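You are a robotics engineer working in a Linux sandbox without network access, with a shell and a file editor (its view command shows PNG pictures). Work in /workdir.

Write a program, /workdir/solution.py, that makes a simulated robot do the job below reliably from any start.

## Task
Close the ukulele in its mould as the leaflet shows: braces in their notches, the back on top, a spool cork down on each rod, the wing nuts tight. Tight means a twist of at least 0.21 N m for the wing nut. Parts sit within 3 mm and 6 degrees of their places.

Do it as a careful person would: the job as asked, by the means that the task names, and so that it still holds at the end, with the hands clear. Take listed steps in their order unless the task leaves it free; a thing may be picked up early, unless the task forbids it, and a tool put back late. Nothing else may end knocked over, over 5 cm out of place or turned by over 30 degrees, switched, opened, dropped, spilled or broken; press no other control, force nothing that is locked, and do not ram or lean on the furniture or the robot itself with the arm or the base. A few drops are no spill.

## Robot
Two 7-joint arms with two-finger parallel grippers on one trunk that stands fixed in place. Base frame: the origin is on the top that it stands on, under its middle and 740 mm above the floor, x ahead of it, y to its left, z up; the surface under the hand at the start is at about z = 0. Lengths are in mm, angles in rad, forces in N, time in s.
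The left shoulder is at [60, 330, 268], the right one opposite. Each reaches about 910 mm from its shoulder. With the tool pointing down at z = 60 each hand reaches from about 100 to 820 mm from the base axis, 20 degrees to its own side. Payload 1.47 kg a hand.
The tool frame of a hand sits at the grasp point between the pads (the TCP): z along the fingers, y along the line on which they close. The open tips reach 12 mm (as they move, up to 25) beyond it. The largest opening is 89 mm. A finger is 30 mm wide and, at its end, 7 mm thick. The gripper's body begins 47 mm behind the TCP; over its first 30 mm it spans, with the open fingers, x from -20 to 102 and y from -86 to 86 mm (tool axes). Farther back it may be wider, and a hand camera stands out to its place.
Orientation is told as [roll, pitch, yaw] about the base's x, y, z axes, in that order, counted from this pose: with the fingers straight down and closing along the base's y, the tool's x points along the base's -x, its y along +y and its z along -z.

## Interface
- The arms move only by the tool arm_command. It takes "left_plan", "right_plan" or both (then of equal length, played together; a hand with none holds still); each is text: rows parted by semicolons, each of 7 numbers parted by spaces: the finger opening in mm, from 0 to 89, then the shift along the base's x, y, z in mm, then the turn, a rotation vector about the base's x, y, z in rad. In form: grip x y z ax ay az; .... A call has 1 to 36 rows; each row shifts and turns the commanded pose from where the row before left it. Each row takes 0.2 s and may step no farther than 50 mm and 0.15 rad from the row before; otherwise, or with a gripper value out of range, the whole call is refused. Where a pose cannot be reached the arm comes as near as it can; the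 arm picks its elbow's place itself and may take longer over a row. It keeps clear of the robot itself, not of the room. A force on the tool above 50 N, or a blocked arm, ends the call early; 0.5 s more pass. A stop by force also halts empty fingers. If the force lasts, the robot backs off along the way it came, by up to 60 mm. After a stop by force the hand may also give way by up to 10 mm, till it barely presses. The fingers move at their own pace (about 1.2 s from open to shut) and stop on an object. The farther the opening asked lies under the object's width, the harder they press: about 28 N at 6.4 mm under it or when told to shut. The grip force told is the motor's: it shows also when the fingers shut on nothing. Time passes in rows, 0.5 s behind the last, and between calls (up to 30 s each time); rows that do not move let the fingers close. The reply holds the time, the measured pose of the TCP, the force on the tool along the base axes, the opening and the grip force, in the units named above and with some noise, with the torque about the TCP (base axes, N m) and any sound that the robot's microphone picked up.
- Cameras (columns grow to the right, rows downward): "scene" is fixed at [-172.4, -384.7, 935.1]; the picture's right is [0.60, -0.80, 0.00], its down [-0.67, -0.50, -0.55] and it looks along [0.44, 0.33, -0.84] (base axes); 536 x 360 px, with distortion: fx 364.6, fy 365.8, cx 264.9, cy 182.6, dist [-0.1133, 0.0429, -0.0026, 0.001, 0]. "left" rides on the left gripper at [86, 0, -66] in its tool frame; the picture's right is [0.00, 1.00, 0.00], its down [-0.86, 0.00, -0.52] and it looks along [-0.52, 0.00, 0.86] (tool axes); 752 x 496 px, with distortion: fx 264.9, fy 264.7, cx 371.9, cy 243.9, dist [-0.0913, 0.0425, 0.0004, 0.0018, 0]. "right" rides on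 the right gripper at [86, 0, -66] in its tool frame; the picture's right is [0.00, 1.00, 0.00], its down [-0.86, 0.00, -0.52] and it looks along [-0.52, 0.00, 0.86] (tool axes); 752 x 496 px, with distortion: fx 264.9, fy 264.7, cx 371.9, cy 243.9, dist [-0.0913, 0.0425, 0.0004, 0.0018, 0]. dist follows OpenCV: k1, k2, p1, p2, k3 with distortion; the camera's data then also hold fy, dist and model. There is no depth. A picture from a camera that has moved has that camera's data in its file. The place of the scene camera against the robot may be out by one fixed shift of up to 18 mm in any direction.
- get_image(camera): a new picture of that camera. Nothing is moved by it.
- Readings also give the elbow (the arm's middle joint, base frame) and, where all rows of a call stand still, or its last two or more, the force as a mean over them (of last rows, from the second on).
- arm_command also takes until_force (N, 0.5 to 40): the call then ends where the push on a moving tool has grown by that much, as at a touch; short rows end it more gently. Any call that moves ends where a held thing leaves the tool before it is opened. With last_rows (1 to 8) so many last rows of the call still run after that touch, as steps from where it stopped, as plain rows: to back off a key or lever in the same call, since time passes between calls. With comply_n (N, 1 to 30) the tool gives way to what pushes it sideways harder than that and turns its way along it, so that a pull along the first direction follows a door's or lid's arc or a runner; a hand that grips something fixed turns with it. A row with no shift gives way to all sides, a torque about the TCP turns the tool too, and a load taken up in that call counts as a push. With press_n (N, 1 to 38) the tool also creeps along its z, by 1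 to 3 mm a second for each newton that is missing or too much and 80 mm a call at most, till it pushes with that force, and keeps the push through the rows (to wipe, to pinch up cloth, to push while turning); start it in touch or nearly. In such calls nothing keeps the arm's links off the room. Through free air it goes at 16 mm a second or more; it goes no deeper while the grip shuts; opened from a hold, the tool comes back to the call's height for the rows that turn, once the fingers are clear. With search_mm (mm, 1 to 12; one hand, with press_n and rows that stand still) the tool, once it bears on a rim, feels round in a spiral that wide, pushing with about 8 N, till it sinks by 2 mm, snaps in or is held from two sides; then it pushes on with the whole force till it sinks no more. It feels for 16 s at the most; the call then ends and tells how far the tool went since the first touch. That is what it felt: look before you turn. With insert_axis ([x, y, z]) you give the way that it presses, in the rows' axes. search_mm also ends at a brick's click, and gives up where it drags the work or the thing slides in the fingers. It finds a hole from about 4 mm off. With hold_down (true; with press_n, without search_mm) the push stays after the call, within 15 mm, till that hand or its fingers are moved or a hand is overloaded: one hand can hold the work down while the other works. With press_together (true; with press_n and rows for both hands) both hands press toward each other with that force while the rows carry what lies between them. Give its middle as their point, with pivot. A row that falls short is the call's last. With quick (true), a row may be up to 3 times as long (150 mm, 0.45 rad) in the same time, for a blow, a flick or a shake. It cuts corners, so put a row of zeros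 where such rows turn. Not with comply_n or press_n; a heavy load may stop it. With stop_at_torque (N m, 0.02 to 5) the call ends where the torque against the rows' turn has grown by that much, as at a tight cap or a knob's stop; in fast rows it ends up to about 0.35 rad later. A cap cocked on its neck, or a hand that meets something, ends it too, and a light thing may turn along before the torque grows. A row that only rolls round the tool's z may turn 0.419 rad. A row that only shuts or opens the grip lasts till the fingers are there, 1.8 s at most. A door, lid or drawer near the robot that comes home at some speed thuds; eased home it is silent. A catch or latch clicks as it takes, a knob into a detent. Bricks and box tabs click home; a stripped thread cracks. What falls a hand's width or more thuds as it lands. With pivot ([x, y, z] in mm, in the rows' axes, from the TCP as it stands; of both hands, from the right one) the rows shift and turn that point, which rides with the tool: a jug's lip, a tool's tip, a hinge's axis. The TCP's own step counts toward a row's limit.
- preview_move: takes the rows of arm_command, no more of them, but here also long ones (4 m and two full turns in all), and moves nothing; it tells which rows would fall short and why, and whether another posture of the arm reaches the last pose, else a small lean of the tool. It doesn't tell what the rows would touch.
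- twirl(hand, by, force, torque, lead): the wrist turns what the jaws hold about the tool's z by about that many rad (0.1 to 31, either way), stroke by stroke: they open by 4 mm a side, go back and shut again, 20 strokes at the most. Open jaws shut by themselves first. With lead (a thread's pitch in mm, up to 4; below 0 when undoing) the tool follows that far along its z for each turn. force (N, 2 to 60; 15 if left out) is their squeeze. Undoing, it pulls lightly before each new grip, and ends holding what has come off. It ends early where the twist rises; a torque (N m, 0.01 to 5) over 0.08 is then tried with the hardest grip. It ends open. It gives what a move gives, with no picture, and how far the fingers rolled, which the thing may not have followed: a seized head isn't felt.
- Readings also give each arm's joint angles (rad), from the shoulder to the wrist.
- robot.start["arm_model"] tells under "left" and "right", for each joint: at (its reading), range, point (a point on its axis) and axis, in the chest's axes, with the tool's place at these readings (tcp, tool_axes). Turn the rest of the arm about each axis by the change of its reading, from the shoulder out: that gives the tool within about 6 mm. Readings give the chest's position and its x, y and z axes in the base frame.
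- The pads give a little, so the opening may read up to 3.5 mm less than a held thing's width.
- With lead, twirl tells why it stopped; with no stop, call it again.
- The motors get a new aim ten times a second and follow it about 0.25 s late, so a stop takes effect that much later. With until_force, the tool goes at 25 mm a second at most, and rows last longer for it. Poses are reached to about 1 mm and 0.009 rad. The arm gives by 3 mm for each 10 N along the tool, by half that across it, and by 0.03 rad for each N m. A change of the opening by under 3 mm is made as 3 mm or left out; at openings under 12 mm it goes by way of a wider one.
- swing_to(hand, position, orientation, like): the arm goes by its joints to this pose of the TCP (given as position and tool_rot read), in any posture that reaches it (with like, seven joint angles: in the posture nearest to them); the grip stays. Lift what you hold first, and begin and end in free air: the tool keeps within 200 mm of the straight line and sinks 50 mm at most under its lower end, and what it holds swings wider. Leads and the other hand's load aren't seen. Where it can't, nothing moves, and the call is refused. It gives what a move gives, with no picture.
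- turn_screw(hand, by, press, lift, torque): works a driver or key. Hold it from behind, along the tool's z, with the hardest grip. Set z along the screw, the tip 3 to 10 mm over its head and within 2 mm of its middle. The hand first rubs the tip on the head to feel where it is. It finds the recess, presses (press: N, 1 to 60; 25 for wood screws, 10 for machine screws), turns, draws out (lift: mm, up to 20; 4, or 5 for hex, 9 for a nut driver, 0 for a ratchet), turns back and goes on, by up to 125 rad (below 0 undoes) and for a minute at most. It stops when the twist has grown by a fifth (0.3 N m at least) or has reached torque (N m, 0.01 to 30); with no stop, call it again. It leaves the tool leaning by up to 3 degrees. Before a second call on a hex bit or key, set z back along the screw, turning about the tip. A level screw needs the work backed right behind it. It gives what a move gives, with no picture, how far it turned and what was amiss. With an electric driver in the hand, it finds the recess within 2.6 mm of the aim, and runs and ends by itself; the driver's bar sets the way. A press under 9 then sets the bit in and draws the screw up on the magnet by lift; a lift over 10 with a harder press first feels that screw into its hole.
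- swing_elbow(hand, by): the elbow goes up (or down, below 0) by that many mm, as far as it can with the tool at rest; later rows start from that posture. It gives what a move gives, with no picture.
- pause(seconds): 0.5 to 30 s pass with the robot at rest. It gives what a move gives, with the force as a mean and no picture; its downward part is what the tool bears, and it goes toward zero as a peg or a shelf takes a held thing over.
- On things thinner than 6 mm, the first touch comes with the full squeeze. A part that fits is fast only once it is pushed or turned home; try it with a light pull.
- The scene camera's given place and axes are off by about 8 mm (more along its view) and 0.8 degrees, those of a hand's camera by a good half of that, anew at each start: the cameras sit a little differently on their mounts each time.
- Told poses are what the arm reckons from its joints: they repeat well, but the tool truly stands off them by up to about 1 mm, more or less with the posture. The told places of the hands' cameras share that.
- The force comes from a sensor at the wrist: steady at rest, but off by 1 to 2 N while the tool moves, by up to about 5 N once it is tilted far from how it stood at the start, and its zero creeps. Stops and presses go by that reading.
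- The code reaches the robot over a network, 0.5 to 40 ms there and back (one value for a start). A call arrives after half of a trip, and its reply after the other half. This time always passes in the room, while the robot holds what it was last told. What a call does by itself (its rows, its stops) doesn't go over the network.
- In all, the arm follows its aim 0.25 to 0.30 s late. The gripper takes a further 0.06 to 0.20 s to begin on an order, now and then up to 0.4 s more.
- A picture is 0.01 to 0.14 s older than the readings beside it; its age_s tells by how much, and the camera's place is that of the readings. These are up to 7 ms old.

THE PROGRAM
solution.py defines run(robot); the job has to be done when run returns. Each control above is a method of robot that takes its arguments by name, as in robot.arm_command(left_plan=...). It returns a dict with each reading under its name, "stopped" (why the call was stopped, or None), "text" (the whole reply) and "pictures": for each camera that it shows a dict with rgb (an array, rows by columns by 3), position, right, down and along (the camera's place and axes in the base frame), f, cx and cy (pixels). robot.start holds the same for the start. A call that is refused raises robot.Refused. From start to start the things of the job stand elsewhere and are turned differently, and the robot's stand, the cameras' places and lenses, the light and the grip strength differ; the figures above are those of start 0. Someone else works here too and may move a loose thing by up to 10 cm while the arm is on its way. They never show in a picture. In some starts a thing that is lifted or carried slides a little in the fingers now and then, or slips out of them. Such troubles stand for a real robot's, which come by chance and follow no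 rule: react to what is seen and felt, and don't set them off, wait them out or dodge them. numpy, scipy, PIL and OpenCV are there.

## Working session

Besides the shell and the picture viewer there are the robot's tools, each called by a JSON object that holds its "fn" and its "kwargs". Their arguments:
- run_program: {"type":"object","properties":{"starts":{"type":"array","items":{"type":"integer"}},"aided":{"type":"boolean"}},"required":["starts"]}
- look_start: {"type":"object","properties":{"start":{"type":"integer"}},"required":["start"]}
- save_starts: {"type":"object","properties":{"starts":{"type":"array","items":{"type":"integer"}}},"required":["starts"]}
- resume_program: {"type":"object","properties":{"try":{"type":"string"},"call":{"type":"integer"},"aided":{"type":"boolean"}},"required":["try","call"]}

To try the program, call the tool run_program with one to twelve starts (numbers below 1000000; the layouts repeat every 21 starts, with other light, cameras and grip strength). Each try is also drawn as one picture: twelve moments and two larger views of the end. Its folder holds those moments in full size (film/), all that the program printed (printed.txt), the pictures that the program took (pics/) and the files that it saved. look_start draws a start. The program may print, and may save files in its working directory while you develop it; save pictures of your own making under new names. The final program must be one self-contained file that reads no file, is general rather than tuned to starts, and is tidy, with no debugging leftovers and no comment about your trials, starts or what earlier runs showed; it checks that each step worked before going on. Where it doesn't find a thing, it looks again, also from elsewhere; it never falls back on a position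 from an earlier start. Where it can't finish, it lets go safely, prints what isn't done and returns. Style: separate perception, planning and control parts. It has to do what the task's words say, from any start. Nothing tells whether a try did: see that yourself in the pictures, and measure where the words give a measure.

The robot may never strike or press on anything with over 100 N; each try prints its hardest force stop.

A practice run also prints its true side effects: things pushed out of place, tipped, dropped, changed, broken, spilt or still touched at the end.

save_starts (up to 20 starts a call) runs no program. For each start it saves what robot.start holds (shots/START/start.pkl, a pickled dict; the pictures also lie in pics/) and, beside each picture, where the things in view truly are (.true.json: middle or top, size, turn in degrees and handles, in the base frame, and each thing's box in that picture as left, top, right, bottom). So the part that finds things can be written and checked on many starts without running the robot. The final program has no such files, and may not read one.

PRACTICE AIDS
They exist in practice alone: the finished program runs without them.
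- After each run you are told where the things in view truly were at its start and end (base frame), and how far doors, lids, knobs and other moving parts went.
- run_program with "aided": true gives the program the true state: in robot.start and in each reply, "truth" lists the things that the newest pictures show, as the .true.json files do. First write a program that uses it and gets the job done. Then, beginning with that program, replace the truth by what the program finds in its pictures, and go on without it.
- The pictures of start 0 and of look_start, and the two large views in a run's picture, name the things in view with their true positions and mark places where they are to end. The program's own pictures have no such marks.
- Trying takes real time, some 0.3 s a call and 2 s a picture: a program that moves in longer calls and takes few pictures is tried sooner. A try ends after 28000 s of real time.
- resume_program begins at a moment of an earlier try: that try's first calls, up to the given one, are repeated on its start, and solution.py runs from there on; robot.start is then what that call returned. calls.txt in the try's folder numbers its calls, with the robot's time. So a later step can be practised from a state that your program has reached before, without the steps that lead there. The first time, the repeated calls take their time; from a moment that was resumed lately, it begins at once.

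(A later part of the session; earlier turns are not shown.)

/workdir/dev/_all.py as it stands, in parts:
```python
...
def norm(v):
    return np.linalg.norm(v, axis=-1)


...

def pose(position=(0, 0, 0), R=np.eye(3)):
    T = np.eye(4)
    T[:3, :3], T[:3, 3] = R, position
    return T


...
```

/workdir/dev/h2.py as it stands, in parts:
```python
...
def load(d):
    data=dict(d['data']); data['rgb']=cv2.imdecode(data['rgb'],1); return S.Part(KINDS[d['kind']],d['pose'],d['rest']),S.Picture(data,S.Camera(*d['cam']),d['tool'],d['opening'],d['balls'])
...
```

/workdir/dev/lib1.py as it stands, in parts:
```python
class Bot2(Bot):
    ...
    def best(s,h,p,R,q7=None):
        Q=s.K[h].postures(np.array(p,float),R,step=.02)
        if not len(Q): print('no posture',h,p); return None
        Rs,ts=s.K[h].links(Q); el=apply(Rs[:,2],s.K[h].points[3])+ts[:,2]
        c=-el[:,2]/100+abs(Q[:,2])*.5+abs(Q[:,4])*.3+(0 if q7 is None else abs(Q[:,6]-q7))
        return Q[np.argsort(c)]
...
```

{"fn": "run_program", "kwargs": {"starts": [210,211,212,213,214,215,216,217,218,219]}}

```text
start 210: the program ran to its end; ended at 1206 s after 737 calls; force stops 0; side effects: none; picture: runs/039_start210/film.png
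truly, at the start (base frame, mm): middle brace middle [67.0, -102.0, 7.0], turned 156.0 degrees; short brace middle [80.0, 180.0, 7.0], turned -18.0 degrees; long brace middle [105.0, 88.0, 9.0], turned 94.0 degrees; ukulele back middle [325.0, 328.0, 13.0], turned 176.0 degrees; clamp spool middle [330.0, -85.0, 9.0], turned -157.0 degrees; clamp spool middle [-17.0, -84.0, 9.0], turned -76.0 degrees; clamp spool middle [551.0, -240.0, 9.0], turned 87.0 degrees; clamp spool middle [248.0, -218.0, 9.0], turned -149.0 degrees; clamp spool middle [393.0, -136.0, 9.0], turned -100.0 degrees; wing nut middle [256.0, -139.0, 7.0], turned 50.0 degrees; wing nut middle [199.0, -119.0, 7.0], turned -173.0 degrees; wing nut middle [54.0, -220.0, 7.0], turned 164.0 degrees; wing nut middle [590.0, -121.0, 7.0], turned -38.0 degrees; wing nut middle [373.0, -206.0, 7.0], turned 66.0 degrees; rectifier valve middle [368.0, -289.0, 57.0], turned -90.0 degrees; small valve middle [368.0, -343.0, 43.0], turned -90.0 degrees
truly, at the end (base frame, mm): ukulele back middle [309.0, 90.0, 83.0], turned -90.0 degrees; clamp spool middle [308.0, -41.0, 82.0], turned -115.0 degrees; clamp spool middle [398.0, 35.0, 82.0], turned -41.0 degrees; clamp spool middle [218.0, 34.0, 82.0], turned 76.0 degrees; clamp spool middle [235.0, 167.0, 82.0], turned 86.0 degrees; clamp spool middle [380.0, 168.0, 82.0], turned -146.0 degrees; wing nut middle [308.0, -40.0, 99.0], turned -51.0 degrees; wing nut middle [218.0, 35.0, 99.0], turned -54.0 degrees; wing nut middle [398.0, 35.0, 99.0], turned 128.0 degrees; wing nut middle [236.0, 168.0, 99.0], turned -24.0 degrees; wing nut middle [380.0, 168.0, 99.0], turned 95.0 degrees; rectifier valve middle [368.0, -289.0, 57.0], turned -90.0 degrees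; small valve middle [368.0, -343.0, 43.0], turned -90.0 degrees; power valve middle [283.0, -289.0, 49.0], turned -90.0 degrees; small valve middle [283.0, -343.0, 43.0], turned -90.0 degrees; amplifier leaflet middle [567.0, -560.0, 133.0], turned -90.0 degrees
The ukulele is closed and clamped.

start 211: the program ran to its end; ended at 1364 s after 841 calls; force stops 0; side effects: none; picture: runs/039_start211/film.png
truly, at the start (base frame, mm): middle brace middle [110.0, 109.0, 7.0], turned 23.0 degrees; short brace middle [163.0, 69.0, 7.0], turned 1.0 degrees; long brace middle [240.0, 24.0, 9.0], turned 179.0 degrees; ukulele back middle [405.0, 278.0, 13.0], turned 171.0 degrees; clamp spool middle [49.0, -186.0, 9.0], turned 135.0 degrees; clamp spool middle [206.0, -261.0, 9.0], turned -95.0 degrees; clamp spool middle [541.0, -328.0, 9.0], turned -19.0 degrees; clamp spool middle [127.0, -244.0, 9.0], turned -2.0 degrees; clamp spool middle [365.0, -160.0, 9.0], turned 11.0 degrees; wing nut middle [298.0, -254.0, 7.0], turned -57.0 degrees; wing nut middle [443.0, -133.0, 7.0], turned 117.0 degrees; wing nut middle [403.0, -229.0, 7.0], turned -162.0 degrees; wing nut middle [285.0, -138.0, 7.0], turned 132.0 degrees; wing nut middle [458.0, -208.0, 7.0], turned -123.0 degrees; rectifier valve middle [418.0, -339.0, 57.0], turned -90.0 degrees; power valve middle [333.0, -339.0, 49.0], turned -90.0 degrees
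truly, at the end (base frame, mm): ukulele back middle [358.0, 41.0, 83.0], turned -90.0 degrees; clamp spool middle [430.0, 119.0, 82.0], turned -35.0 degrees; clamp spool middle [286.0, 118.0, 82.0], turned 170.0 degrees; clamp spool middle [359.0, -90.0, 82.0], turned -157.0 degrees; clamp spool middle [448.0, -15.0, 82.0], turned -146.0 degrees; clamp spool middle [268.0, -15.0, 82.0], turned -101.0 degrees; wing nut middle [448.0, -15.0, 99.0], turned 6.0 degrees; wing nut middle [286.0, 118.0, 99.0], turned 4.0 degrees; wing nut middle [358.0, -90.0, 99.0], turned 126.0 degrees; wing nut middle [430.0, 118.0, 99.0], turned 35.0 degrees; wing nut middle [268.0, -15.0, 99.0], turned 127.0 degrees; small valve middle [418.0, -393.0, 43.0], turned -90.0 degrees; small valve middle [333.0, -393.0, 43.0], turned -90.0 degrees; rectifier valve middle [418.0, -339.0, 57.0], turned -90.0 degrees; amplifier leaflet middle [617.0, -610.0, 133.0], turned -90.0 degrees; power valve middle [333.0, -339.0, 49.0], turned -90.0 degrees
The ukulele is closed and clamped.

start 212: the program ran to its end; ended at 1403 s after 814 calls; force stops 0; side effects: none; picture: runs/039_start212/film.png
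truly, at the start (base frame, mm): middle brace middle [188.0, -74.0, 11.0], turned -33.0 degrees; short brace middle [176.0, 96.0, 11.0], turned 105.0 degrees; ukulele back middle [360.0, 287.0, 13.0], turned -173.0 degrees; clamp spool middle [334.0, -184.0, 9.0], turned -26.0 degrees; clamp spool middle [409.0, -138.0, 9.0], turned 44.0 degrees; clamp spool middle [427.0, -234.0, 9.0], turned 164.0 degrees; clamp spool middle [643.0, -312.0, 9.0], turned 168.0 degrees; clamp spool middle [504.0, -235.0, 9.0], turned 106.0 degrees; wing nut middle [571.0, -325.0, 7.0], turned -25.0 degrees; wing nut middle [485.0, -38.0, 7.0], turned 118.0 degrees; wing nut middle [264.0, -194.0, 7.0], turned 142.0 degrees; wing nut middle [322.0, -127.0, 7.0], turned -23.0 degrees; wing nut middle [354.0, -254.0, 7.0], turned 71.0 degrees; rectifier valve middle [418.0, -339.0, 57.0], turned -90.0 degrees; power valve middle [333.0, -339.0, 49.0], turned -90.0 degrees; small valve middle [418.0, -393.0, 43.0], turned -90.0 degrees
truly, at the end (base frame, mm): ukulele back middle [358.0, 40.0, 83.0], turned -90.0 degrees; clamp spool middle [285.0, 119.0, 82.0], turned 120.0 degrees; clamp spool middle [430.0, 119.0, 82.0], turned 68.0 degrees; clamp spool middle [358.0, -91.0, 82.0], turned 38.0 degrees; clamp spool middle [268.0, -15.0, 82.0], turned 2.0 degrees; clamp spool middle [448.0, -15.0, 82.0], turned -150.0 degrees; wing nut middle [430.0, 118.0, 99.0], turned -84.0 degrees; wing nut middle [286.0, 118.0, 99.0], turned 8.0 degrees; wing nut middle [268.0, -15.0, 99.0], turned -52.0 degrees; wing nut middle [358.0, -90.0, 99.0], turned -56.0 degrees; wing nut middle [448.0, -15.0, 99.0], turned 4.0 degrees; rectifier valve middle [418.0, -339.0, 57.0], turned -90.0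 degrees; small valve middle [418.0, -393.0, 43.0], turned -90.0 degrees; power valve middle [333.0, -339.0, 49.0], turned -90.0 degrees; small valve middle [333.0, -393.0, 43.0], turned -90.0 degrees; power valve middle [248.0, -339.0, 49.0], turned -90.0 degrees
The ukulele is closed and clamped.

start 213: the program ran to its end; ended at 1321 s after 797 calls; force stops 0; side effects: none; picture: runs/039_start213/film.png
truly, at the start (base frame, mm): middle brace middle [109.0, 124.0, 7.0], turned 125.0 degrees; short brace middle [151.0, 206.0, 9.0], turned -104.0 degrees; long brace middle [115.0, -115.0, 9.0], turned 99.0 degrees; ukulele back middle [360.0, 320.0, 13.0], turned 176.0 degrees; clamp spool middle [528.0, -336.0, 9.0], turned -87.0 degrees; clamp spool middle [288.0, -193.0, 9.0], turned -7.0 degrees; clamp spool middle [424.0, -142.0, 9.0], turned -178.0 degrees; clamp spool middle [187.0, -260.0, 9.0], turned -52.0 degrees; clamp spool middle [605.0, -262.0, 9.0], turned -107.0 degrees; wing nut middle [476.0, -162.0, 7.0], turned -110.0 degrees; wing nut middle [271.0, -128.0, 7.0], turned 158.0 degrees; wing nut middle [347.0, -229.0, 7.0], turned -103.0 degrees; wing nut middle [507.0, -210.0, 7.0], turned -166.0 degrees; wing nut middle [459.0, -271.0, 7.0], turned -69.0 degrees; ukulele leaflet middle [617.0, 40.0, 133.0], turned -90.0 degrees; rectifier valve middle [418.0, -339.0, 57.0], turned -90.0 degrees
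truly, at the end (base frame, mm): ukulele back middle [358.0, 40.0, 83.0], turned -90.0 degrees; clamp spool middle [268.0, -15.0, 82.0], turned 168.0 degrees; clamp spool middle [285.0, 118.0, 82.0], turned 75.0 degrees; clamp spool middle [448.0, -15.0, 82.0], turned -72.0 degrees; clamp spool middle [430.0, 118.0, 82.0], turned -156.0 degrees; clamp spool middle [358.0, -91.0, 82.0], turned -49.0 degrees; wing nut middle [268.0, -15.0, 99.0], turned -171.0 degrees; wing nut middle [430.0, 118.0, 99.0], turned 40.0 degrees; wing nut middle [286.0, 118.0, 99.0], turned -174.0 degrees; wing nut middle [358.0, -91.0, 99.0], turned -172.0 degrees; wing nut middle [448.0, -15.0, 99.0], turned -85.0 degrees; small valve middle [248.0, -393.0, 43.0], turned -90.0 degrees; small valve middle [333.0, -393.0, 43.0], turned -90.0 degrees; power valve middle [248.0, -339.0, 49.0], turned -90.0 degrees; power valve middle [333.0, -339.0, 49.0], turned -90.0 degrees; rectifier valve middle [418.0, -339.0, 57.0], turned -90.0 degrees
Trying again: the wing nut has slipped out
Trying again: the wing nut has slipped out
Trying again: the wing nut has slipped out
The ukulele is closed and clamped.

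start 214: the program ran to its end; ended at 1424 s after 863 calls; force stops 0; side effects: none; picture: runs/039_start214/film.png
truly, at the start (base frame, mm): middle brace middle [78.0, 85.0, 7.0], turned 161.0 degrees; short brace middle [311.0, -119.0, 7.0], turned -20.0 degrees; long brace middle [198.0, 25.0, 11.0], turned 0.0 degrees; ukulele back middle [352.0, 425.0, 13.0], turned -179.0 degrees; clamp spool middle [371.0, -67.0, 9.0], turned 26.0 degrees; clamp spool middle [145.0, 233.0, 9.0], turned 105.0 degrees; clamp spool middle [584.0, -138.0, 9.0], turned -149.0 degrees; clamp spool middle [449.0, -51.0, 9.0], turned -160.0 degrees; clamp spool middle [390.0, -161.0, 9.0], turned 101.0 degrees; wing nut middle [195.0, -149.0, 7.0], turned -42.0 degrees; wing nut middle [275.0, -33.0, 7.0], turned 123.0 degrees; wing nut middle [447.0, -136.0, 7.0], turned 99.0 degrees; wing nut middle [506.0, -112.0, 7.0], turned 153.0 degrees; rectifier valve middle [418.0, -239.0, 57.0], turned -90.0 degrees; power valve middle [333.0, -239.0, 49.0], turned -90.0 degrees; power valve middle [248.0, -239.0, 49.0], turned -90.0 degrees
truly, at the end (base frame, mm): ukulele back middle [358.0, 140.0, 83.0], turned -90.0 degrees; clamp spool middle [431.0, 218.0, 82.0], turned -45.0 degrees; clamp spool middle [358.0, 10.0, 82.0], turned -138.0 degrees; clamp spool middle [448.0, 84.0, 82.0], turned 109.0 degrees; clamp spool middle [286.0, 218.0, 82.0], turned 148.0 degrees; clamp spool middle [267.0, 86.0, 82.0], turned 78.0 degrees; wing nut middle [268.0, 85.0, 99.0], turned -23.0 degrees; wing nut middle [286.0, 218.0, 99.0], turned -138.0 degrees; wing nut middle [358.0, 10.0, 99.0], turned 37.0 degrees; wing nut middle [430.0, 218.0, 99.0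], turned -108.0 degrees; wing nut middle [448.0, 85.0, 99.0], turned -53.0 degrees; rectifier valve middle [418.0, -239.0, 57.0], turned -90.0 degrees; small valve middle [418.0, -293.0, 43.0], turned -90.0 degrees; small valve middle [333.0, -293.0, 43.0], turned -90.0 degrees; power valve middle [333.0, -239.0, 49.0], turned -90.0 degrees; amplifier leaflet middle [617.0, -510.0, 133.0], turned -90.0 degrees
Trying again: the wing nut has slipped out
Trying again: the wing nut has slipped out
The ukulele is closed and clamped.

start 215: the program ran to its end; ended at 1287 s after 765 calls; force stops 0; side effects: none; picture: runs/039_start215/film.png
truly, at the start (base frame, mm): middle brace middle [309.0, 162.0, 7.0], turned 85.0 degrees; short brace middle [201.0, 652.0, 7.0], turned -5.0 degrees; long brace middle [118.0, 531.0, 7.0], turned 165.0 degrees; ukulele back middle [378.0, 608.0, 13.0], turned -180.0 degrees; clamp spool middle [515.0, 82.0, 9.0], turned 98.0 degrees; clamp spool middle [44.0, 177.0, 9.0], turned -151.0 degrees; clamp spool middle [485.0, 155.0, 9.0], turned -93.0 degrees; clamp spool middle [398.0, 30.0, 9.0], turned 35.0 degrees; clamp spool middle [582.0, -44.0, 9.0], turned 144.0 degrees; wing nut middle [219.0, 63.0, 7.0], turned 27.0 degrees; wing nut middle [433.0, 112.0, 7.0], turned 52.0 degrees; wing nut middle [488.0, 255.0, 7.0], turned 36.0 degrees; rectifier valve middle [418.0, -39.0, 57.0], turned -90.0 degrees; power valve middle [333.0, -39.0, 49.0], turned -90.0 degrees; small valve middle [418.0, -93.0, 43.0], turned -90.0 degrees; power valve middle [248.0, -39.0, 49.0], turned -90.0 degrees
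truly, at the end (base frame, mm): ukulele back middle [359.0, 340.0, 83.0], turned -90.0 degrees; clamp spool middle [430.0, 418.0, 82.0], turned 109.0 degrees; clamp spool middle [358.0, 209.0, 82.0], turned 90.0 degrees; clamp spool middle [448.0, 286.0, 82.0], turned 53.0 degrees; clamp spool middle [286.0, 419.0, 82.0], turned 155.0 degrees; clamp spool middle [267.0, 285.0, 82.0], turned -22.0 degrees; wing nut middle [268.0, 285.0, 99.0], turned -51.0 degrees; wing nut middle [358.0, 210.0, 99.0], turned -21.0 degrees; wing nut middle [448.0, 285.0, 99.0], turned -143.0 degrees; amplifier leaflet middle [617.0, -310.0, 133.0], turned -90.0 degrees; rectifier valve middle [418.0, -39.0, 57.0], turned -90.0 degrees; power valve middle [333.0, -39.0, 49.0], turned -90.0 degrees; power valve middle [248.0, -39.0, 49.0], turned -90.0 degrees; small valve middle [418.0, -93.0, 43.0], turned -90.0 degrees; small valve middle [333.0, -93.0, 43.0], turned -90.0 degrees; ukulele leaflet middle [617.0, 340.0, 133.0], turned -90.0 degrees
The ukulele is closed and clamped.

start 216: the program ran to its end; ended at 1389 s after 805 calls; force stops 0; side effects: none; picture: runs/039_start216/film.png
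truly, at the start (base frame, mm): middle brace middle [260.0, -182.0, 7.0], turned 154.0 degrees; short brace middle [194.0, 328.0, 7.0], turned 11.0 degrees; long brace middle [196.0, 55.0, 11.0], turned -38.0 degrees; ukulele back middle [375.0, 310.0, 13.0], turned -179.0 degrees; clamp spool middle [83.0, 22.0, 9.0], turned 89.0 degrees; clamp spool middle [83.0, -206.0, 9.0], turned -112.0 degrees; clamp spool middle [408.0, -244.0, 9.0], turned -60.0 degrees; clamp spool middle [417.0, -166.0, 9.0], turned 73.0 degrees; clamp spool middle [556.0, -313.0, 9.0], turned -19.0 degrees; wing nut middle [548.0, -236.0, 7.0], turned 80.0 degrees; wing nut middle [169.0, -326.0, 7.0], turned -98.0 degrees; wing nut middle [491.0, 122.0, 7.0], turned -154.0 degrees; wing nut middle [242.0, -270.0, 7.0], turned 45.0 degrees; wing nut middle [199.0, -198.0, 7.0], turned -86.0 degrees; rectifier valve middle [418.0, -339.0, 57.0], turned -90.0 degrees; power valve middle [333.0, -339.0, 49.0], turned -90.0 degrees
truly, at the end (base frame, mm): ukulele back middle [358.0, 40.0, 83.0], turned -90.0 degrees; clamp spool middle [430.0, 119.0, 82.0], turned 10.0 degrees; clamp spool middle [285.0, 118.0, 82.0], turned 170.0 degrees; clamp spool middle [267.0, -14.0, 82.0], turned -165.0 degrees; clamp spool middle [357.0, -91.0, 82.0], turned -94.0 degrees; clamp spool middle [448.0, -15.0, 82.0], turned 149.0 degrees; wing nut middle [358.0, -90.0, 99.0], turned 9.0 degrees; wing nut middle [430.0, 118.0, 99.0], turned -79.0 degrees; wing nut middle [268.0, -15.0, 99.0], turned -50.0 degrees; wing nut middle [448.0, -15.0, 99.0], turned -80.0 degrees; wing nut middle [286.0, 118.0, 99.0], turned -170.0 degrees; rectifier valve middle [418.0, -339.0, 57.0], turned -90.0 degrees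; small valve middle [418.0, -393.0, 43.0], turned -90.0 degrees; power valve middle [333.0, -339.0, 49.0], turned -90.0 degrees; small valve middle [333.0, -393.0, 43.0], turned -90.0 degrees; power valve middle [248.0, -339.0, 49.0], turned -90.0 degrees
The ukulele is closed and clamped.

start 217: the program ran to its end; ended at 1321 s after 779 calls; force stops 0; side effects: none; picture: runs/039_start217/film.png
truly, at the start (base frame, mm): middle brace middle [200.0, 161.0, 11.0], turned -48.0 degrees; short brace middle [426.0, 213.0, 7.0], turned -88.0 degrees; long brace middle [176.0, -257.0, 7.0], turned -6.0 degrees; ukulele back middle [373.0, 316.0, 13.0], turned -179.0 degrees; clamp spool middle [118.0, -219.0, 9.0], turned -148.0 degrees; clamp spool middle [515.0, -331.0, 9.0], turned 22.0 degrees; clamp spool middle [402.0, -134.0, 9.0], turned 101.0 degrees; clamp spool middle [424.0, -250.0, 9.0], turned 13.0 degrees; clamp spool middle [267.0, -245.0, 9.0], turned 118.0 degrees; wing nut middle [481.0, -184.0, 7.0], turned 25.0 degrees; wing nut middle [490.0, 60.0, 7.0], turned -164.0 degrees; wing nut middle [338.0, -185.0, 7.0], turned -145.0 degrees; wing nut middle [567.0, -269.0, 7.0], turned -61.0 degrees; rectifier valve middle [418.0, -339.0, 57.0], turned -90.0 degrees; power valve middle [333.0, -339.0, 49.0], turned -90.0 degrees; ukulele leaflet middle [619.0, 24.0, 133.0], turned -89.0 degrees
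truly, at the end (base frame, mm): ukulele back middle [357.0, 41.0, 83.0], turned -90.0 degrees; clamp spool middle [431.0, 118.0, 82.0], turned 132.0 degrees; clamp spool middle [268.0, -15.0, 82.0], turned 103.0 degrees; clamp spool middle [448.0, -14.0, 82.0], turned -105.0 degrees; clamp spool middle [358.0, -90.0, 82.0], turned 163.0 degrees; clamp spool middle [285.0, 118.0, 82.0], turned 20.0 degrees; wing nut middle [286.0, 118.0, 99.0], turned 10.0 degrees; wing nut middle [430.0, 118.0, 99.0], turned 38.0 degrees; wing nut middle [448.0, -15.0, 99.0], turned 96.0 degrees; wing nut middle [358.0, -90.0, 99.0], turned 99.0 degrees; wing nut middle [268.0, -15.0, 99.0], turned 133.0 degrees; rectifier valve middle [418.0, -339.0, 57.0], turned -90.0 degrees; small valve middle [418.0, -393.0, 43.0], turned -90.0 degrees; power valve middle [333.0, -339.0, 49.0], turned -90.0 degrees; small valve middle [333.0, -393.0, 43.0], turned -90.0 degrees; power valve middle [248.0, -339.0, 49.0], turned -90.0 degrees
Trying again: no way for the left arm
The ukulele is closed and clamped.

start 218: the program ran to its end; ended at 1290 s after 780 calls; force stops 0; side effects: none; picture: runs/039_start218/film.png
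truly, at the start (base frame, mm): middle brace middle [225.0, -109.0, 9.0], turned 23.0 degrees; short brace middle [413.0, 250.0, 7.0], turned -90.0 degrees; ukulele back middle [442.0, 358.0, 13.0], turned 177.0 degrees; clamp spool middle [178.0, -309.0, 9.0], turned -106.0 degrees; clamp spool middle [348.0, -207.0, 9.0], turned -178.0 degrees; clamp spool middle [337.0, -134.0, 9.0], turned -72.0 degrees; clamp spool middle [658.0, -307.0, 9.0], turned 28.0 degrees; wing nut middle [273.0, -248.0, 7.0], turned 2.0 degrees; wing nut middle [644.0, -216.0, 7.0], turned -59.0 degrees; wing nut middle [400.0, -262.0, 7.0], turned 98.0 degrees; wing nut middle [484.0, -145.0, 7.0], turned -10.0 degrees; power valve middle [333.0, -339.0, 49.0], turned -90.0 degrees; rectifier valve middle [418.0, -339.0, 57.0], turned -90.0 degrees; power valve middle [248.0, -339.0, 49.0], turned -90.0 degrees; ukulele leaflet middle [616.0, 38.0, 133.0], turned -90.0 degrees; small valve middle [333.0, -393.0, 43.0], turned -90.0 degrees
truly, at the end (base frame, mm): ukulele back middle [359.0, 40.0, 83.0], turned -90.0 degrees; clamp spool middle [448.0, -15.0, 82.0], turned 176.0 degrees; clamp spool middle [430.0, 119.0, 82.0], turned 174.0 degrees; clamp spool middle [358.0, -91.0, 82.0], turned 108.0 degrees; clamp spool middle [286.0, 118.0, 82.0], turned 47.0 degrees; clamp spool middle [267.0, -15.0, 82.0], turned -155.0 degrees; wing nut middle [430.0, 118.0, 99.0], turned -83.0 degrees; wing nut middle [286.0, 118.0, 99.0], turned 5.0 degrees; wing nut middle [358.0, -90.0, 99.0], turned -52.0 degrees; wing nut middle [448.0, -15.0, 99.0], turned -86.0 degrees; wing nut middle [268.0, -15.0, 99.0], turned 4.0 degrees; rectifier valve middle [418.0, -339.0, 57.0], turned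 -90.0 degrees; small valve middle [418.0, -393.0, 43.0], turned -90.0 degrees; power valve middle [333.0, -339.0, 49.0], turned -90.0 degrees; small valve middle [333.0, -393.0, 43.0], turned -90.0 degrees; power valve middle [248.0, -339.0, 49.0], turned -90.0 degrees
Trying again: no way for the left arm
The ukulele is closed and clamped.

start 219: the program ran to its end; ended at 1285 s after 769 calls; force stops 0; side effects: none; picture: runs/039_start219/film.png
truly, at the start (base frame, mm): middle brace middle [126.0, 130.0, 7.0], turned 16.0 degrees; short brace middle [66.0, 154.0, 7.0], turned 12.0 degrees; long brace middle [53.0, -199.0, 7.0], turned 160.0 degrees; ukulele back middle [355.0, 332.0, 13.0], turned 179.0 degrees; clamp spool middle [88.0, -58.0, 9.0], turned 133.0 degrees; clamp spool middle [508.0, -331.0, 9.0], turned 119.0 degrees; clamp spool middle [366.0, -246.0, 9.0], turned 1.0 degrees; clamp spool middle [658.0, -232.0, 9.0], turned 156.0 degrees; clamp spool middle [549.0, -217.0, 9.0], turned -175.0 degrees; wing nut middle [221.0, -275.0, 7.0], turned -109.0 degrees; wing nut middle [226.0, -211.0, 7.0], turned -177.0 degrees; wing nut middle [267.0, -128.0, 7.0], turned 42.0 degrees; wing nut middle [132.0, -162.0, 7.0], turned 97.0 degrees; wing nut middle [467.0, -172.0, 7.0], turned -19.0 degrees; rectifier valve middle [418.0, -339.0, 57.0], turned -90.0 degrees; power valve middle [333.0, -339.0, 49.0], turned -90.0 degrees
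truly, at the end (base frame, mm): ukulele back middle [359.0, 41.0, 83.0], turned -90.0 degrees; clamp spool middle [431.0, 118.0, 82.0], turned 112.0 degrees; clamp spool middle [449.0, -15.0, 82.0], turned 10.0 degrees; clamp spool middle [286.0, 118.0, 82.0], turned 100.0 degrees; clamp spool middle [268.0, -14.0, 82.0], turned -85.0 degrees; clamp spool middle [358.0, -91.0, 82.0], turned 67.0 degrees; wing nut middle [286.0, 118.0, 99.0], turned 156.0 degrees; wing nut middle [268.0, -15.0, 99.0], turned 124.0 degrees; wing nut middle [430.0, 118.0, 99.0], turned -85.0 degrees; wing nut middle [358.0, -90.0, 99.0], turned 128.0 degrees; wing nut middle [448.0, -15.0, 99.0], turned -82.0 degrees; rectifier valve middle [418.0, -339.0, 57.0], turned -90.0 degrees; small valve middle [418.0, -393.0, 43.0], turned -90.0 degrees; power valve middle [333.0, -339.0, 49.0], turned -90.0 degrees; small valve middle [333.0, -393.0, 43.0], turned -90.0 degrees; power valve middle [248.0, -339.0, 49.0], turned -90.0 degrees
The ukulele is closed and clamped.
```

```bash
cd /workdir; ls runs/039_start215 runs/039_start215/film; ls runs/039_start215/pics | head -4; ls runs/039_start215/pics | wc -l; sed -n 100,112p runs/039_start215/calls.txt | cut -c1-160
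```

```text
runs/039_start215:
calls.txt
film
film.png
pics
printed.txt
solution.py

runs/039_start215/film:
00_0s.png
01_49s.png
02_93s.png
03_157s.png
04_222s.png
05_309s.png
06_439s.png
07_604s.png
08_830s.png
09_973s.png
10_1138s.png
11_1287s.png
000_left.json
000_left.png
000_right.json
000_right.png
204
100 200.1 s arm_command
101 201.5 s arm_command
102 201.5 s get_image
103 205.4 s swing_to
104 206.3 s arm_command
105 206.3 s get_image
106 210.7 s arm_command
107 211.8 s arm_command
108 213.3 s arm_command
109 213.3 s get_image
110 214.6 s arm_command
111 217.0 s swing_to
112 218.9 s swing_to
```

View /workdir/runs/039_start215/film.png

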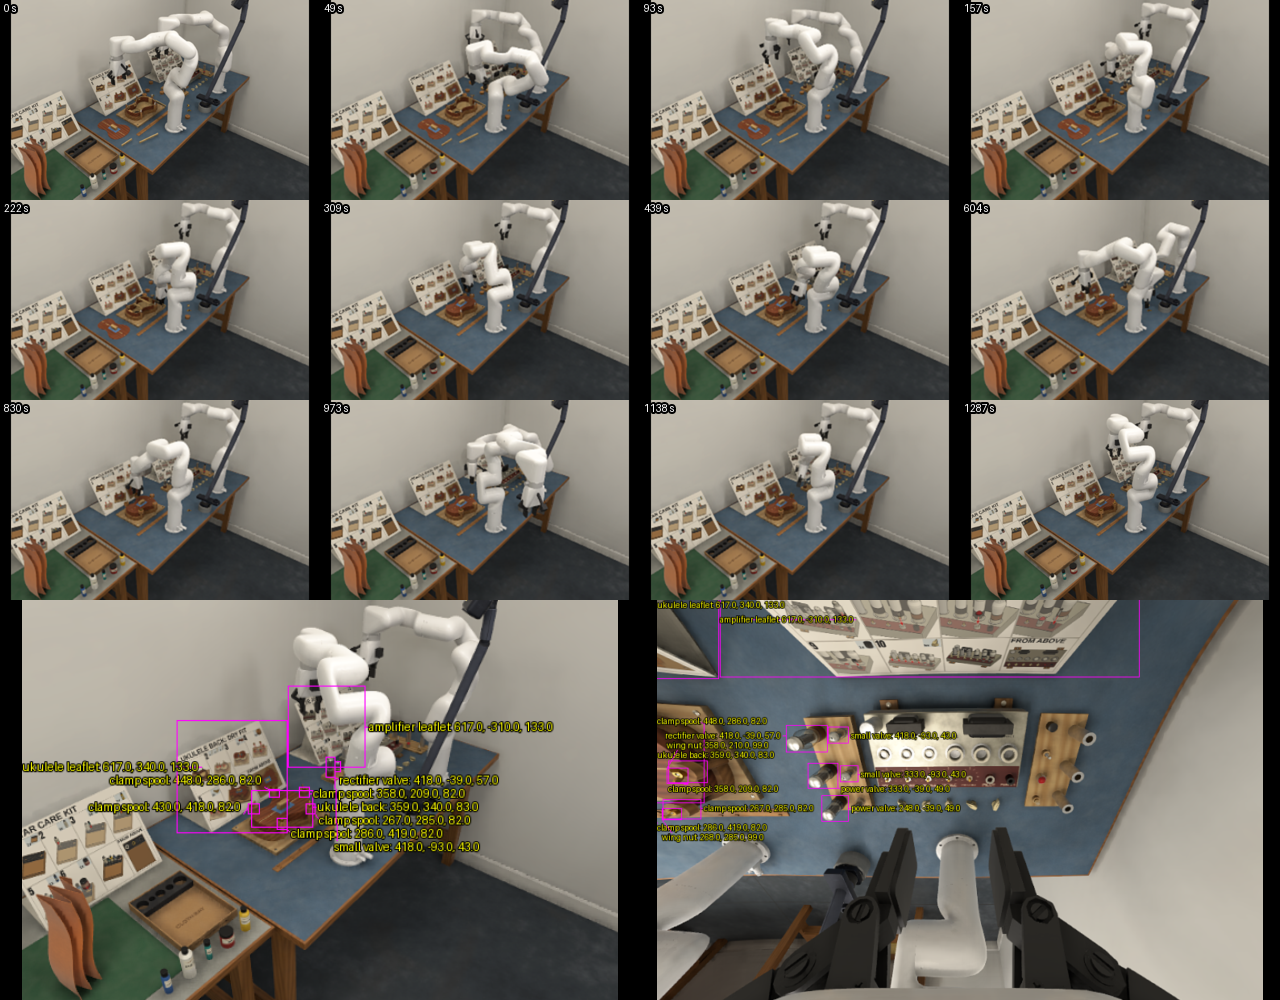

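```bash
cd /workdir; export OMP_NUM_THREADS=1; cat > dev/vb.py <<'EOF'
"""vb.py RUNPREFIX start:x,y ... : rectified views of the braces in their notches (last picture that shows all three)"""
import sys,glob,json,cv2,numpy as np
def proj(c,P):
    d=P-np.array(c['position']); x,y,z=(d@np.array(c[k]) for k in('right','down','along')); z=np.maximum(z,1); x,y=x/z,y/z; r=x*x+y*y; k1,k2,p1,p2,k3=c['dist']; s=1+k1*r+k2*r*r
    return np.stack([c['cx']+c['f']*(x*s+2*p1*x*y+p2*(r+2*x*x)),c['cy']+c['fy']*(y*s+p1*(r+2*y*y)+2*p2*x*y)],-1).astype(np.float32)
ims=[]
for a in sys.argv[2:]:
    s,xy=a.split(':'); m=np.array([*map(float,xy.split(',')),0]); best=None
    for f in sorted(glob.glob(f'runs/{sys.argv[1]}_start{s}/pics/*.json'))[:160]:
        c=json.load(open(f))
        if 'scene' in f or np.linalg.norm((np.array(c['position'])-m)[:2])>260 or c['position'][2]>420: continue
        im=cv2.imread(f[:-4]+'png'); sc=[]
        for y,h in((-59.7,74),(21.6,43),(74.6,56)):
            v=[cv2.remap(im,proj(c,m+np.array([[(x,y+o,70) for x in np.linspace(-h+6,h-6,30)]])),None,1)[0,:,1].astype(float) for o in(-12,-2,0,2,12)]
            sc.append(np.median(np.max(v[1:4],0)-np.maximum(v[0],v[4])))
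        if best is None or min(sc)>best[0]: best=min(sc),f,c,im
    _,f,c,im=best; X,Y=np.meshgrid(np.arange(-110,110,.55),np.arange(135,-135,-.55))
    o=cv2.remap(im,proj(c,m+np.dstack([X,Y,X*0+70])),None,cv2.INTER_CUBIC); cv2.putText(o,s+' '+f.split('/')[-1][:-5],(4,18),0,.6,(0,255,255),2); ims.append(o)
while len(ims)%4: ims.append(ims[0]*0)
cv2.imwrite('v/vb.png',np.vstack([np.hstack(ims[i:i+4]) for i in range(0,len(ims),4)]))
EOF
python3 dev/vb.py 039 210:308,90 211:358,40 212:358,40 213:358,40 214:358,140 215:358,340 216:358,40 217:358,40 218:358,40 219:358,40; python3 - <<'EOF'
import glob,cv2,numpy as np
F=sorted(f for f in glob.glob('runs/039_start215/pics/*.png') if 'scene' not in f)[-12:]
ims=[cv2.putText(cv2.resize(cv2.imread(f),(500,330)),f.split('/')[-1],(4,18),0,.6,(0,255,255),2) for f in F]
cv2.imwrite('v/last215.png',np.vstack([np.hstack(ims[i:i+3]) for i in range(0,12,3)]))
EOF
```

```text
(no output)
```

View /workdir/v/vb.png

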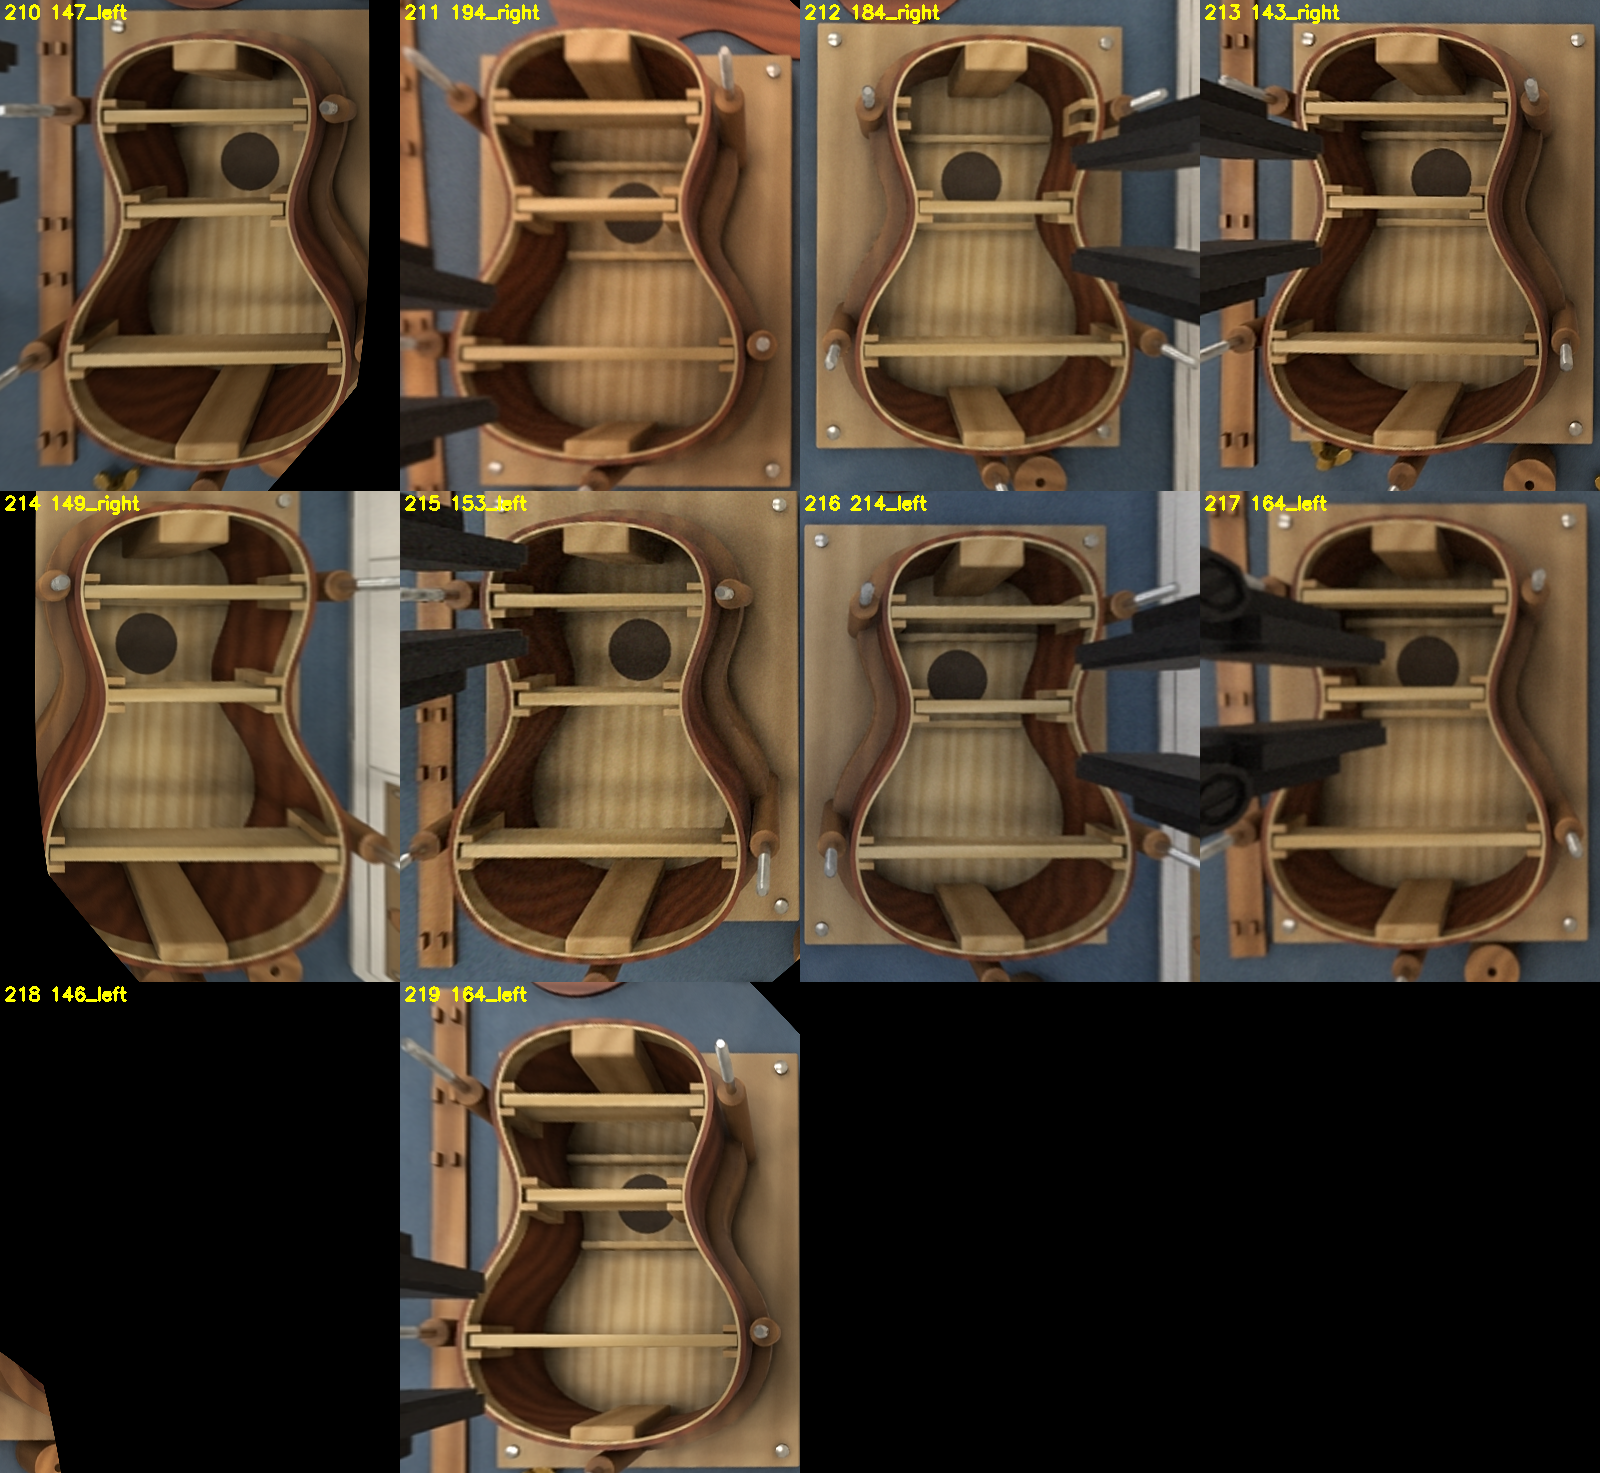

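View /workdir/v/last215.png

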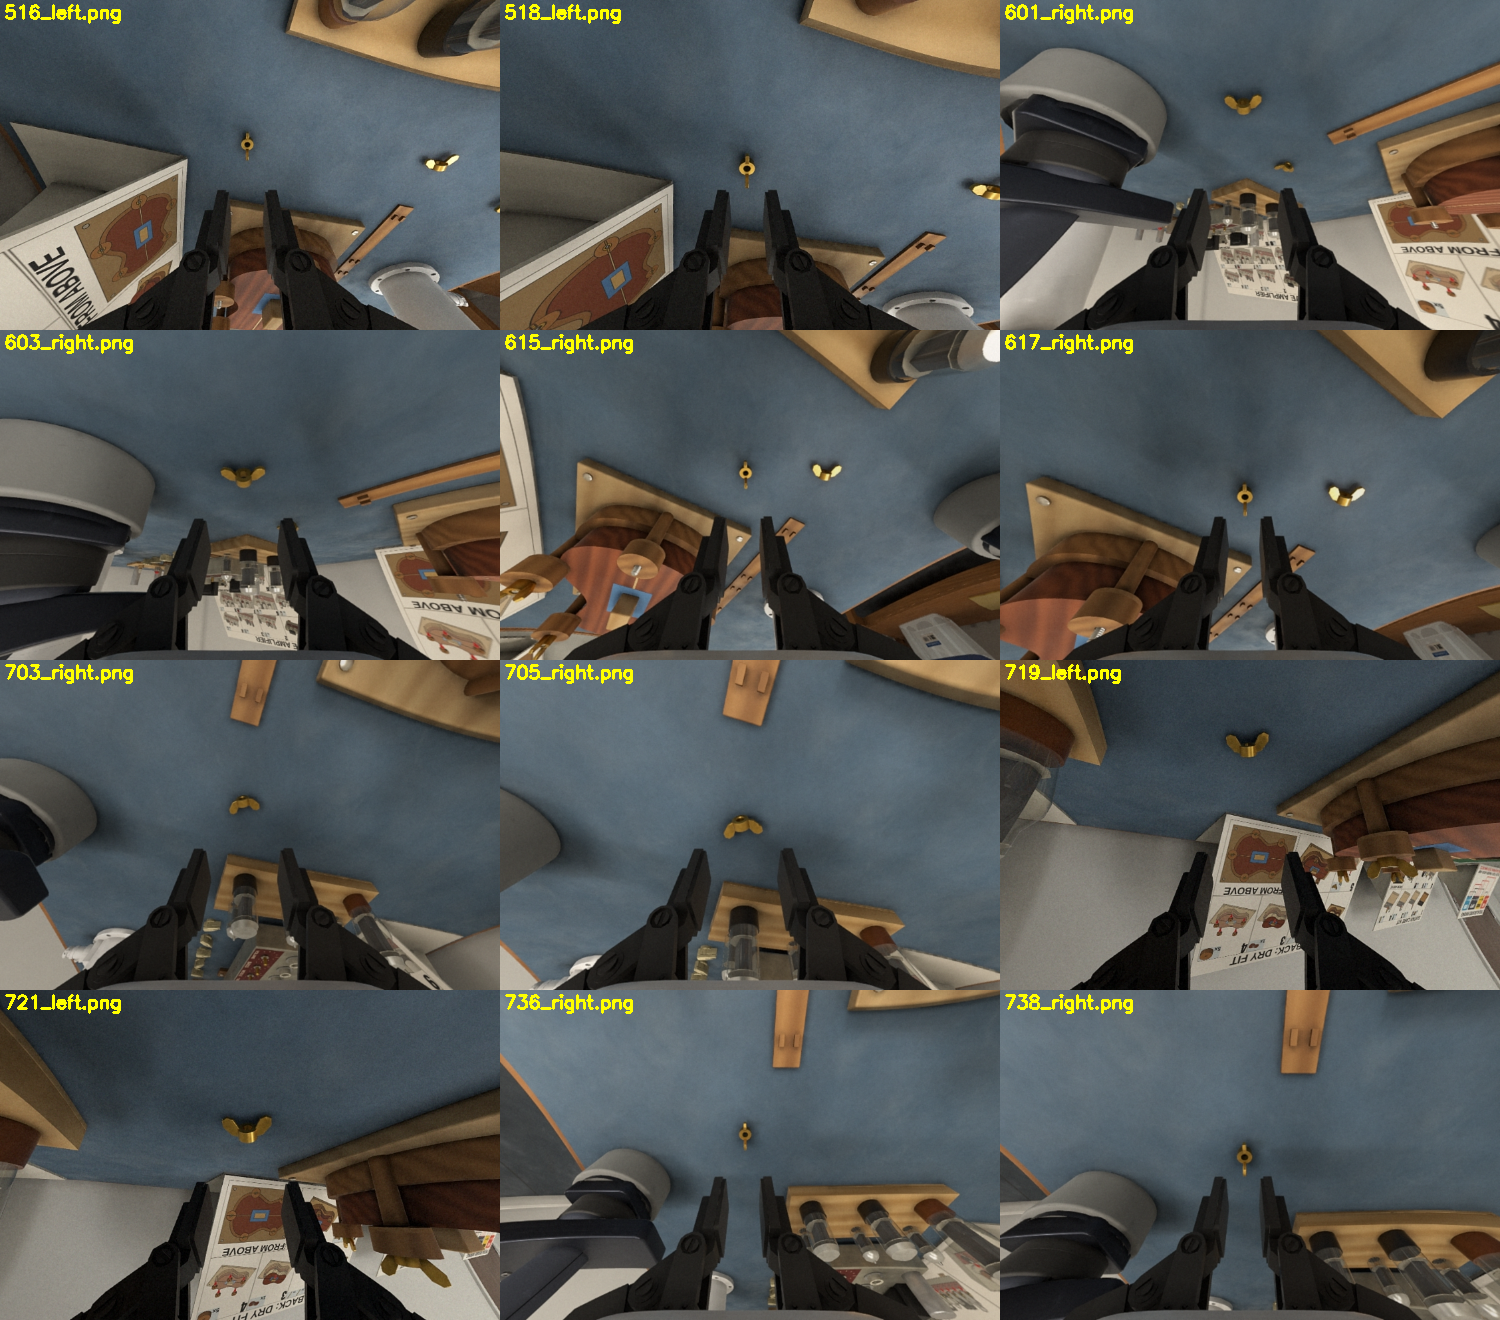

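```bash
cd /workdir; export OMP_NUM_THREADS=1; python3 - <<'EOF'
import glob,cv2,json,numpy as np
ims=[]
for s,a,b in((212,184,260),(218,120,215)):
    F=[f for f in sorted(glob.glob(f'runs/039_start{s}/pics/*.png')) if 'scene' not in f and a<int(f.split('/')[-1][:3])<b]
    F=[f for f in F if np.linalg.norm(np.array(json.load(open(f[:-3]+'json'))['position'][:2])-(358,50))<170][:6]
    ims+=[cv2.putText(cv2.resize(cv2.imread(f),(500,330)),str(s)+' '+f.split('/')[-1],(4,18),0,.6,(0,255,255),2) for f in F]
while len(ims)%3: ims.append(ims[0]*0)
cv2.imwrite('v/chk.png',np.vstack([np.hstack(ims[i:i+3]) for i in range(0,len(ims),3)]))
EOF
tail -3 runs/039_start215/calls.txt; ls dev | tr '\n' ' '; grep -l "regrip\|mean('ft_torque'" dev/*.py
```

```text
762 1284.0 s swing_to
763 1285.5 s swing_to
764 1287.0 s swing_to
_all.py _res.py am.py am2.py bz.py c1.py c2.py c3.py c4.py c5.py cal0.pkl cl.py d1.py d2.py dry.py e1.py e2.py e3.py e4.py e5.py e6.py ed.py f1.py f2.py f3.py fake.py fake2.py fs.py fs2.py fs3.py g1.py gr.py gs.py h1.py h2.py h3.py hm.py if1.py is1.py is2.py is3.py kin.py lg.py lib0.py lib1.py load.py m1.py m2.py mc.py mc2.py mk.sh mkres.py mont.py mv.py n1.py o2.py o3.py o4.py ok.py ortho.py p1.py p1n.py p2.py p3.py p4.py p5.py p6.py p7.py p8.py pb.py pf.py pf2.py pf3.py pf4.py pf5.py q1.py q10.py q2.py q3.py q4.py q5.py q6.py q7.py q8.py q9.py rd.py rec.py rs.py sa1.py see.py sfm.py sl.py slips.py sp1.py sph.py sph2.py sv.py sw.py t1.py tr.py tru.py vb.py x1.py x10.py x11.py x12.py x13.py x14.py x15.py x16.py x2.py x3.py x4.py x5.py x6.py x7.py x8.py x9.py y1.py z1.py z2.py z3.py z4.py z5.py z6.py z7.py z8.py z9.py dev/_all.py
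dev/x10.py
```

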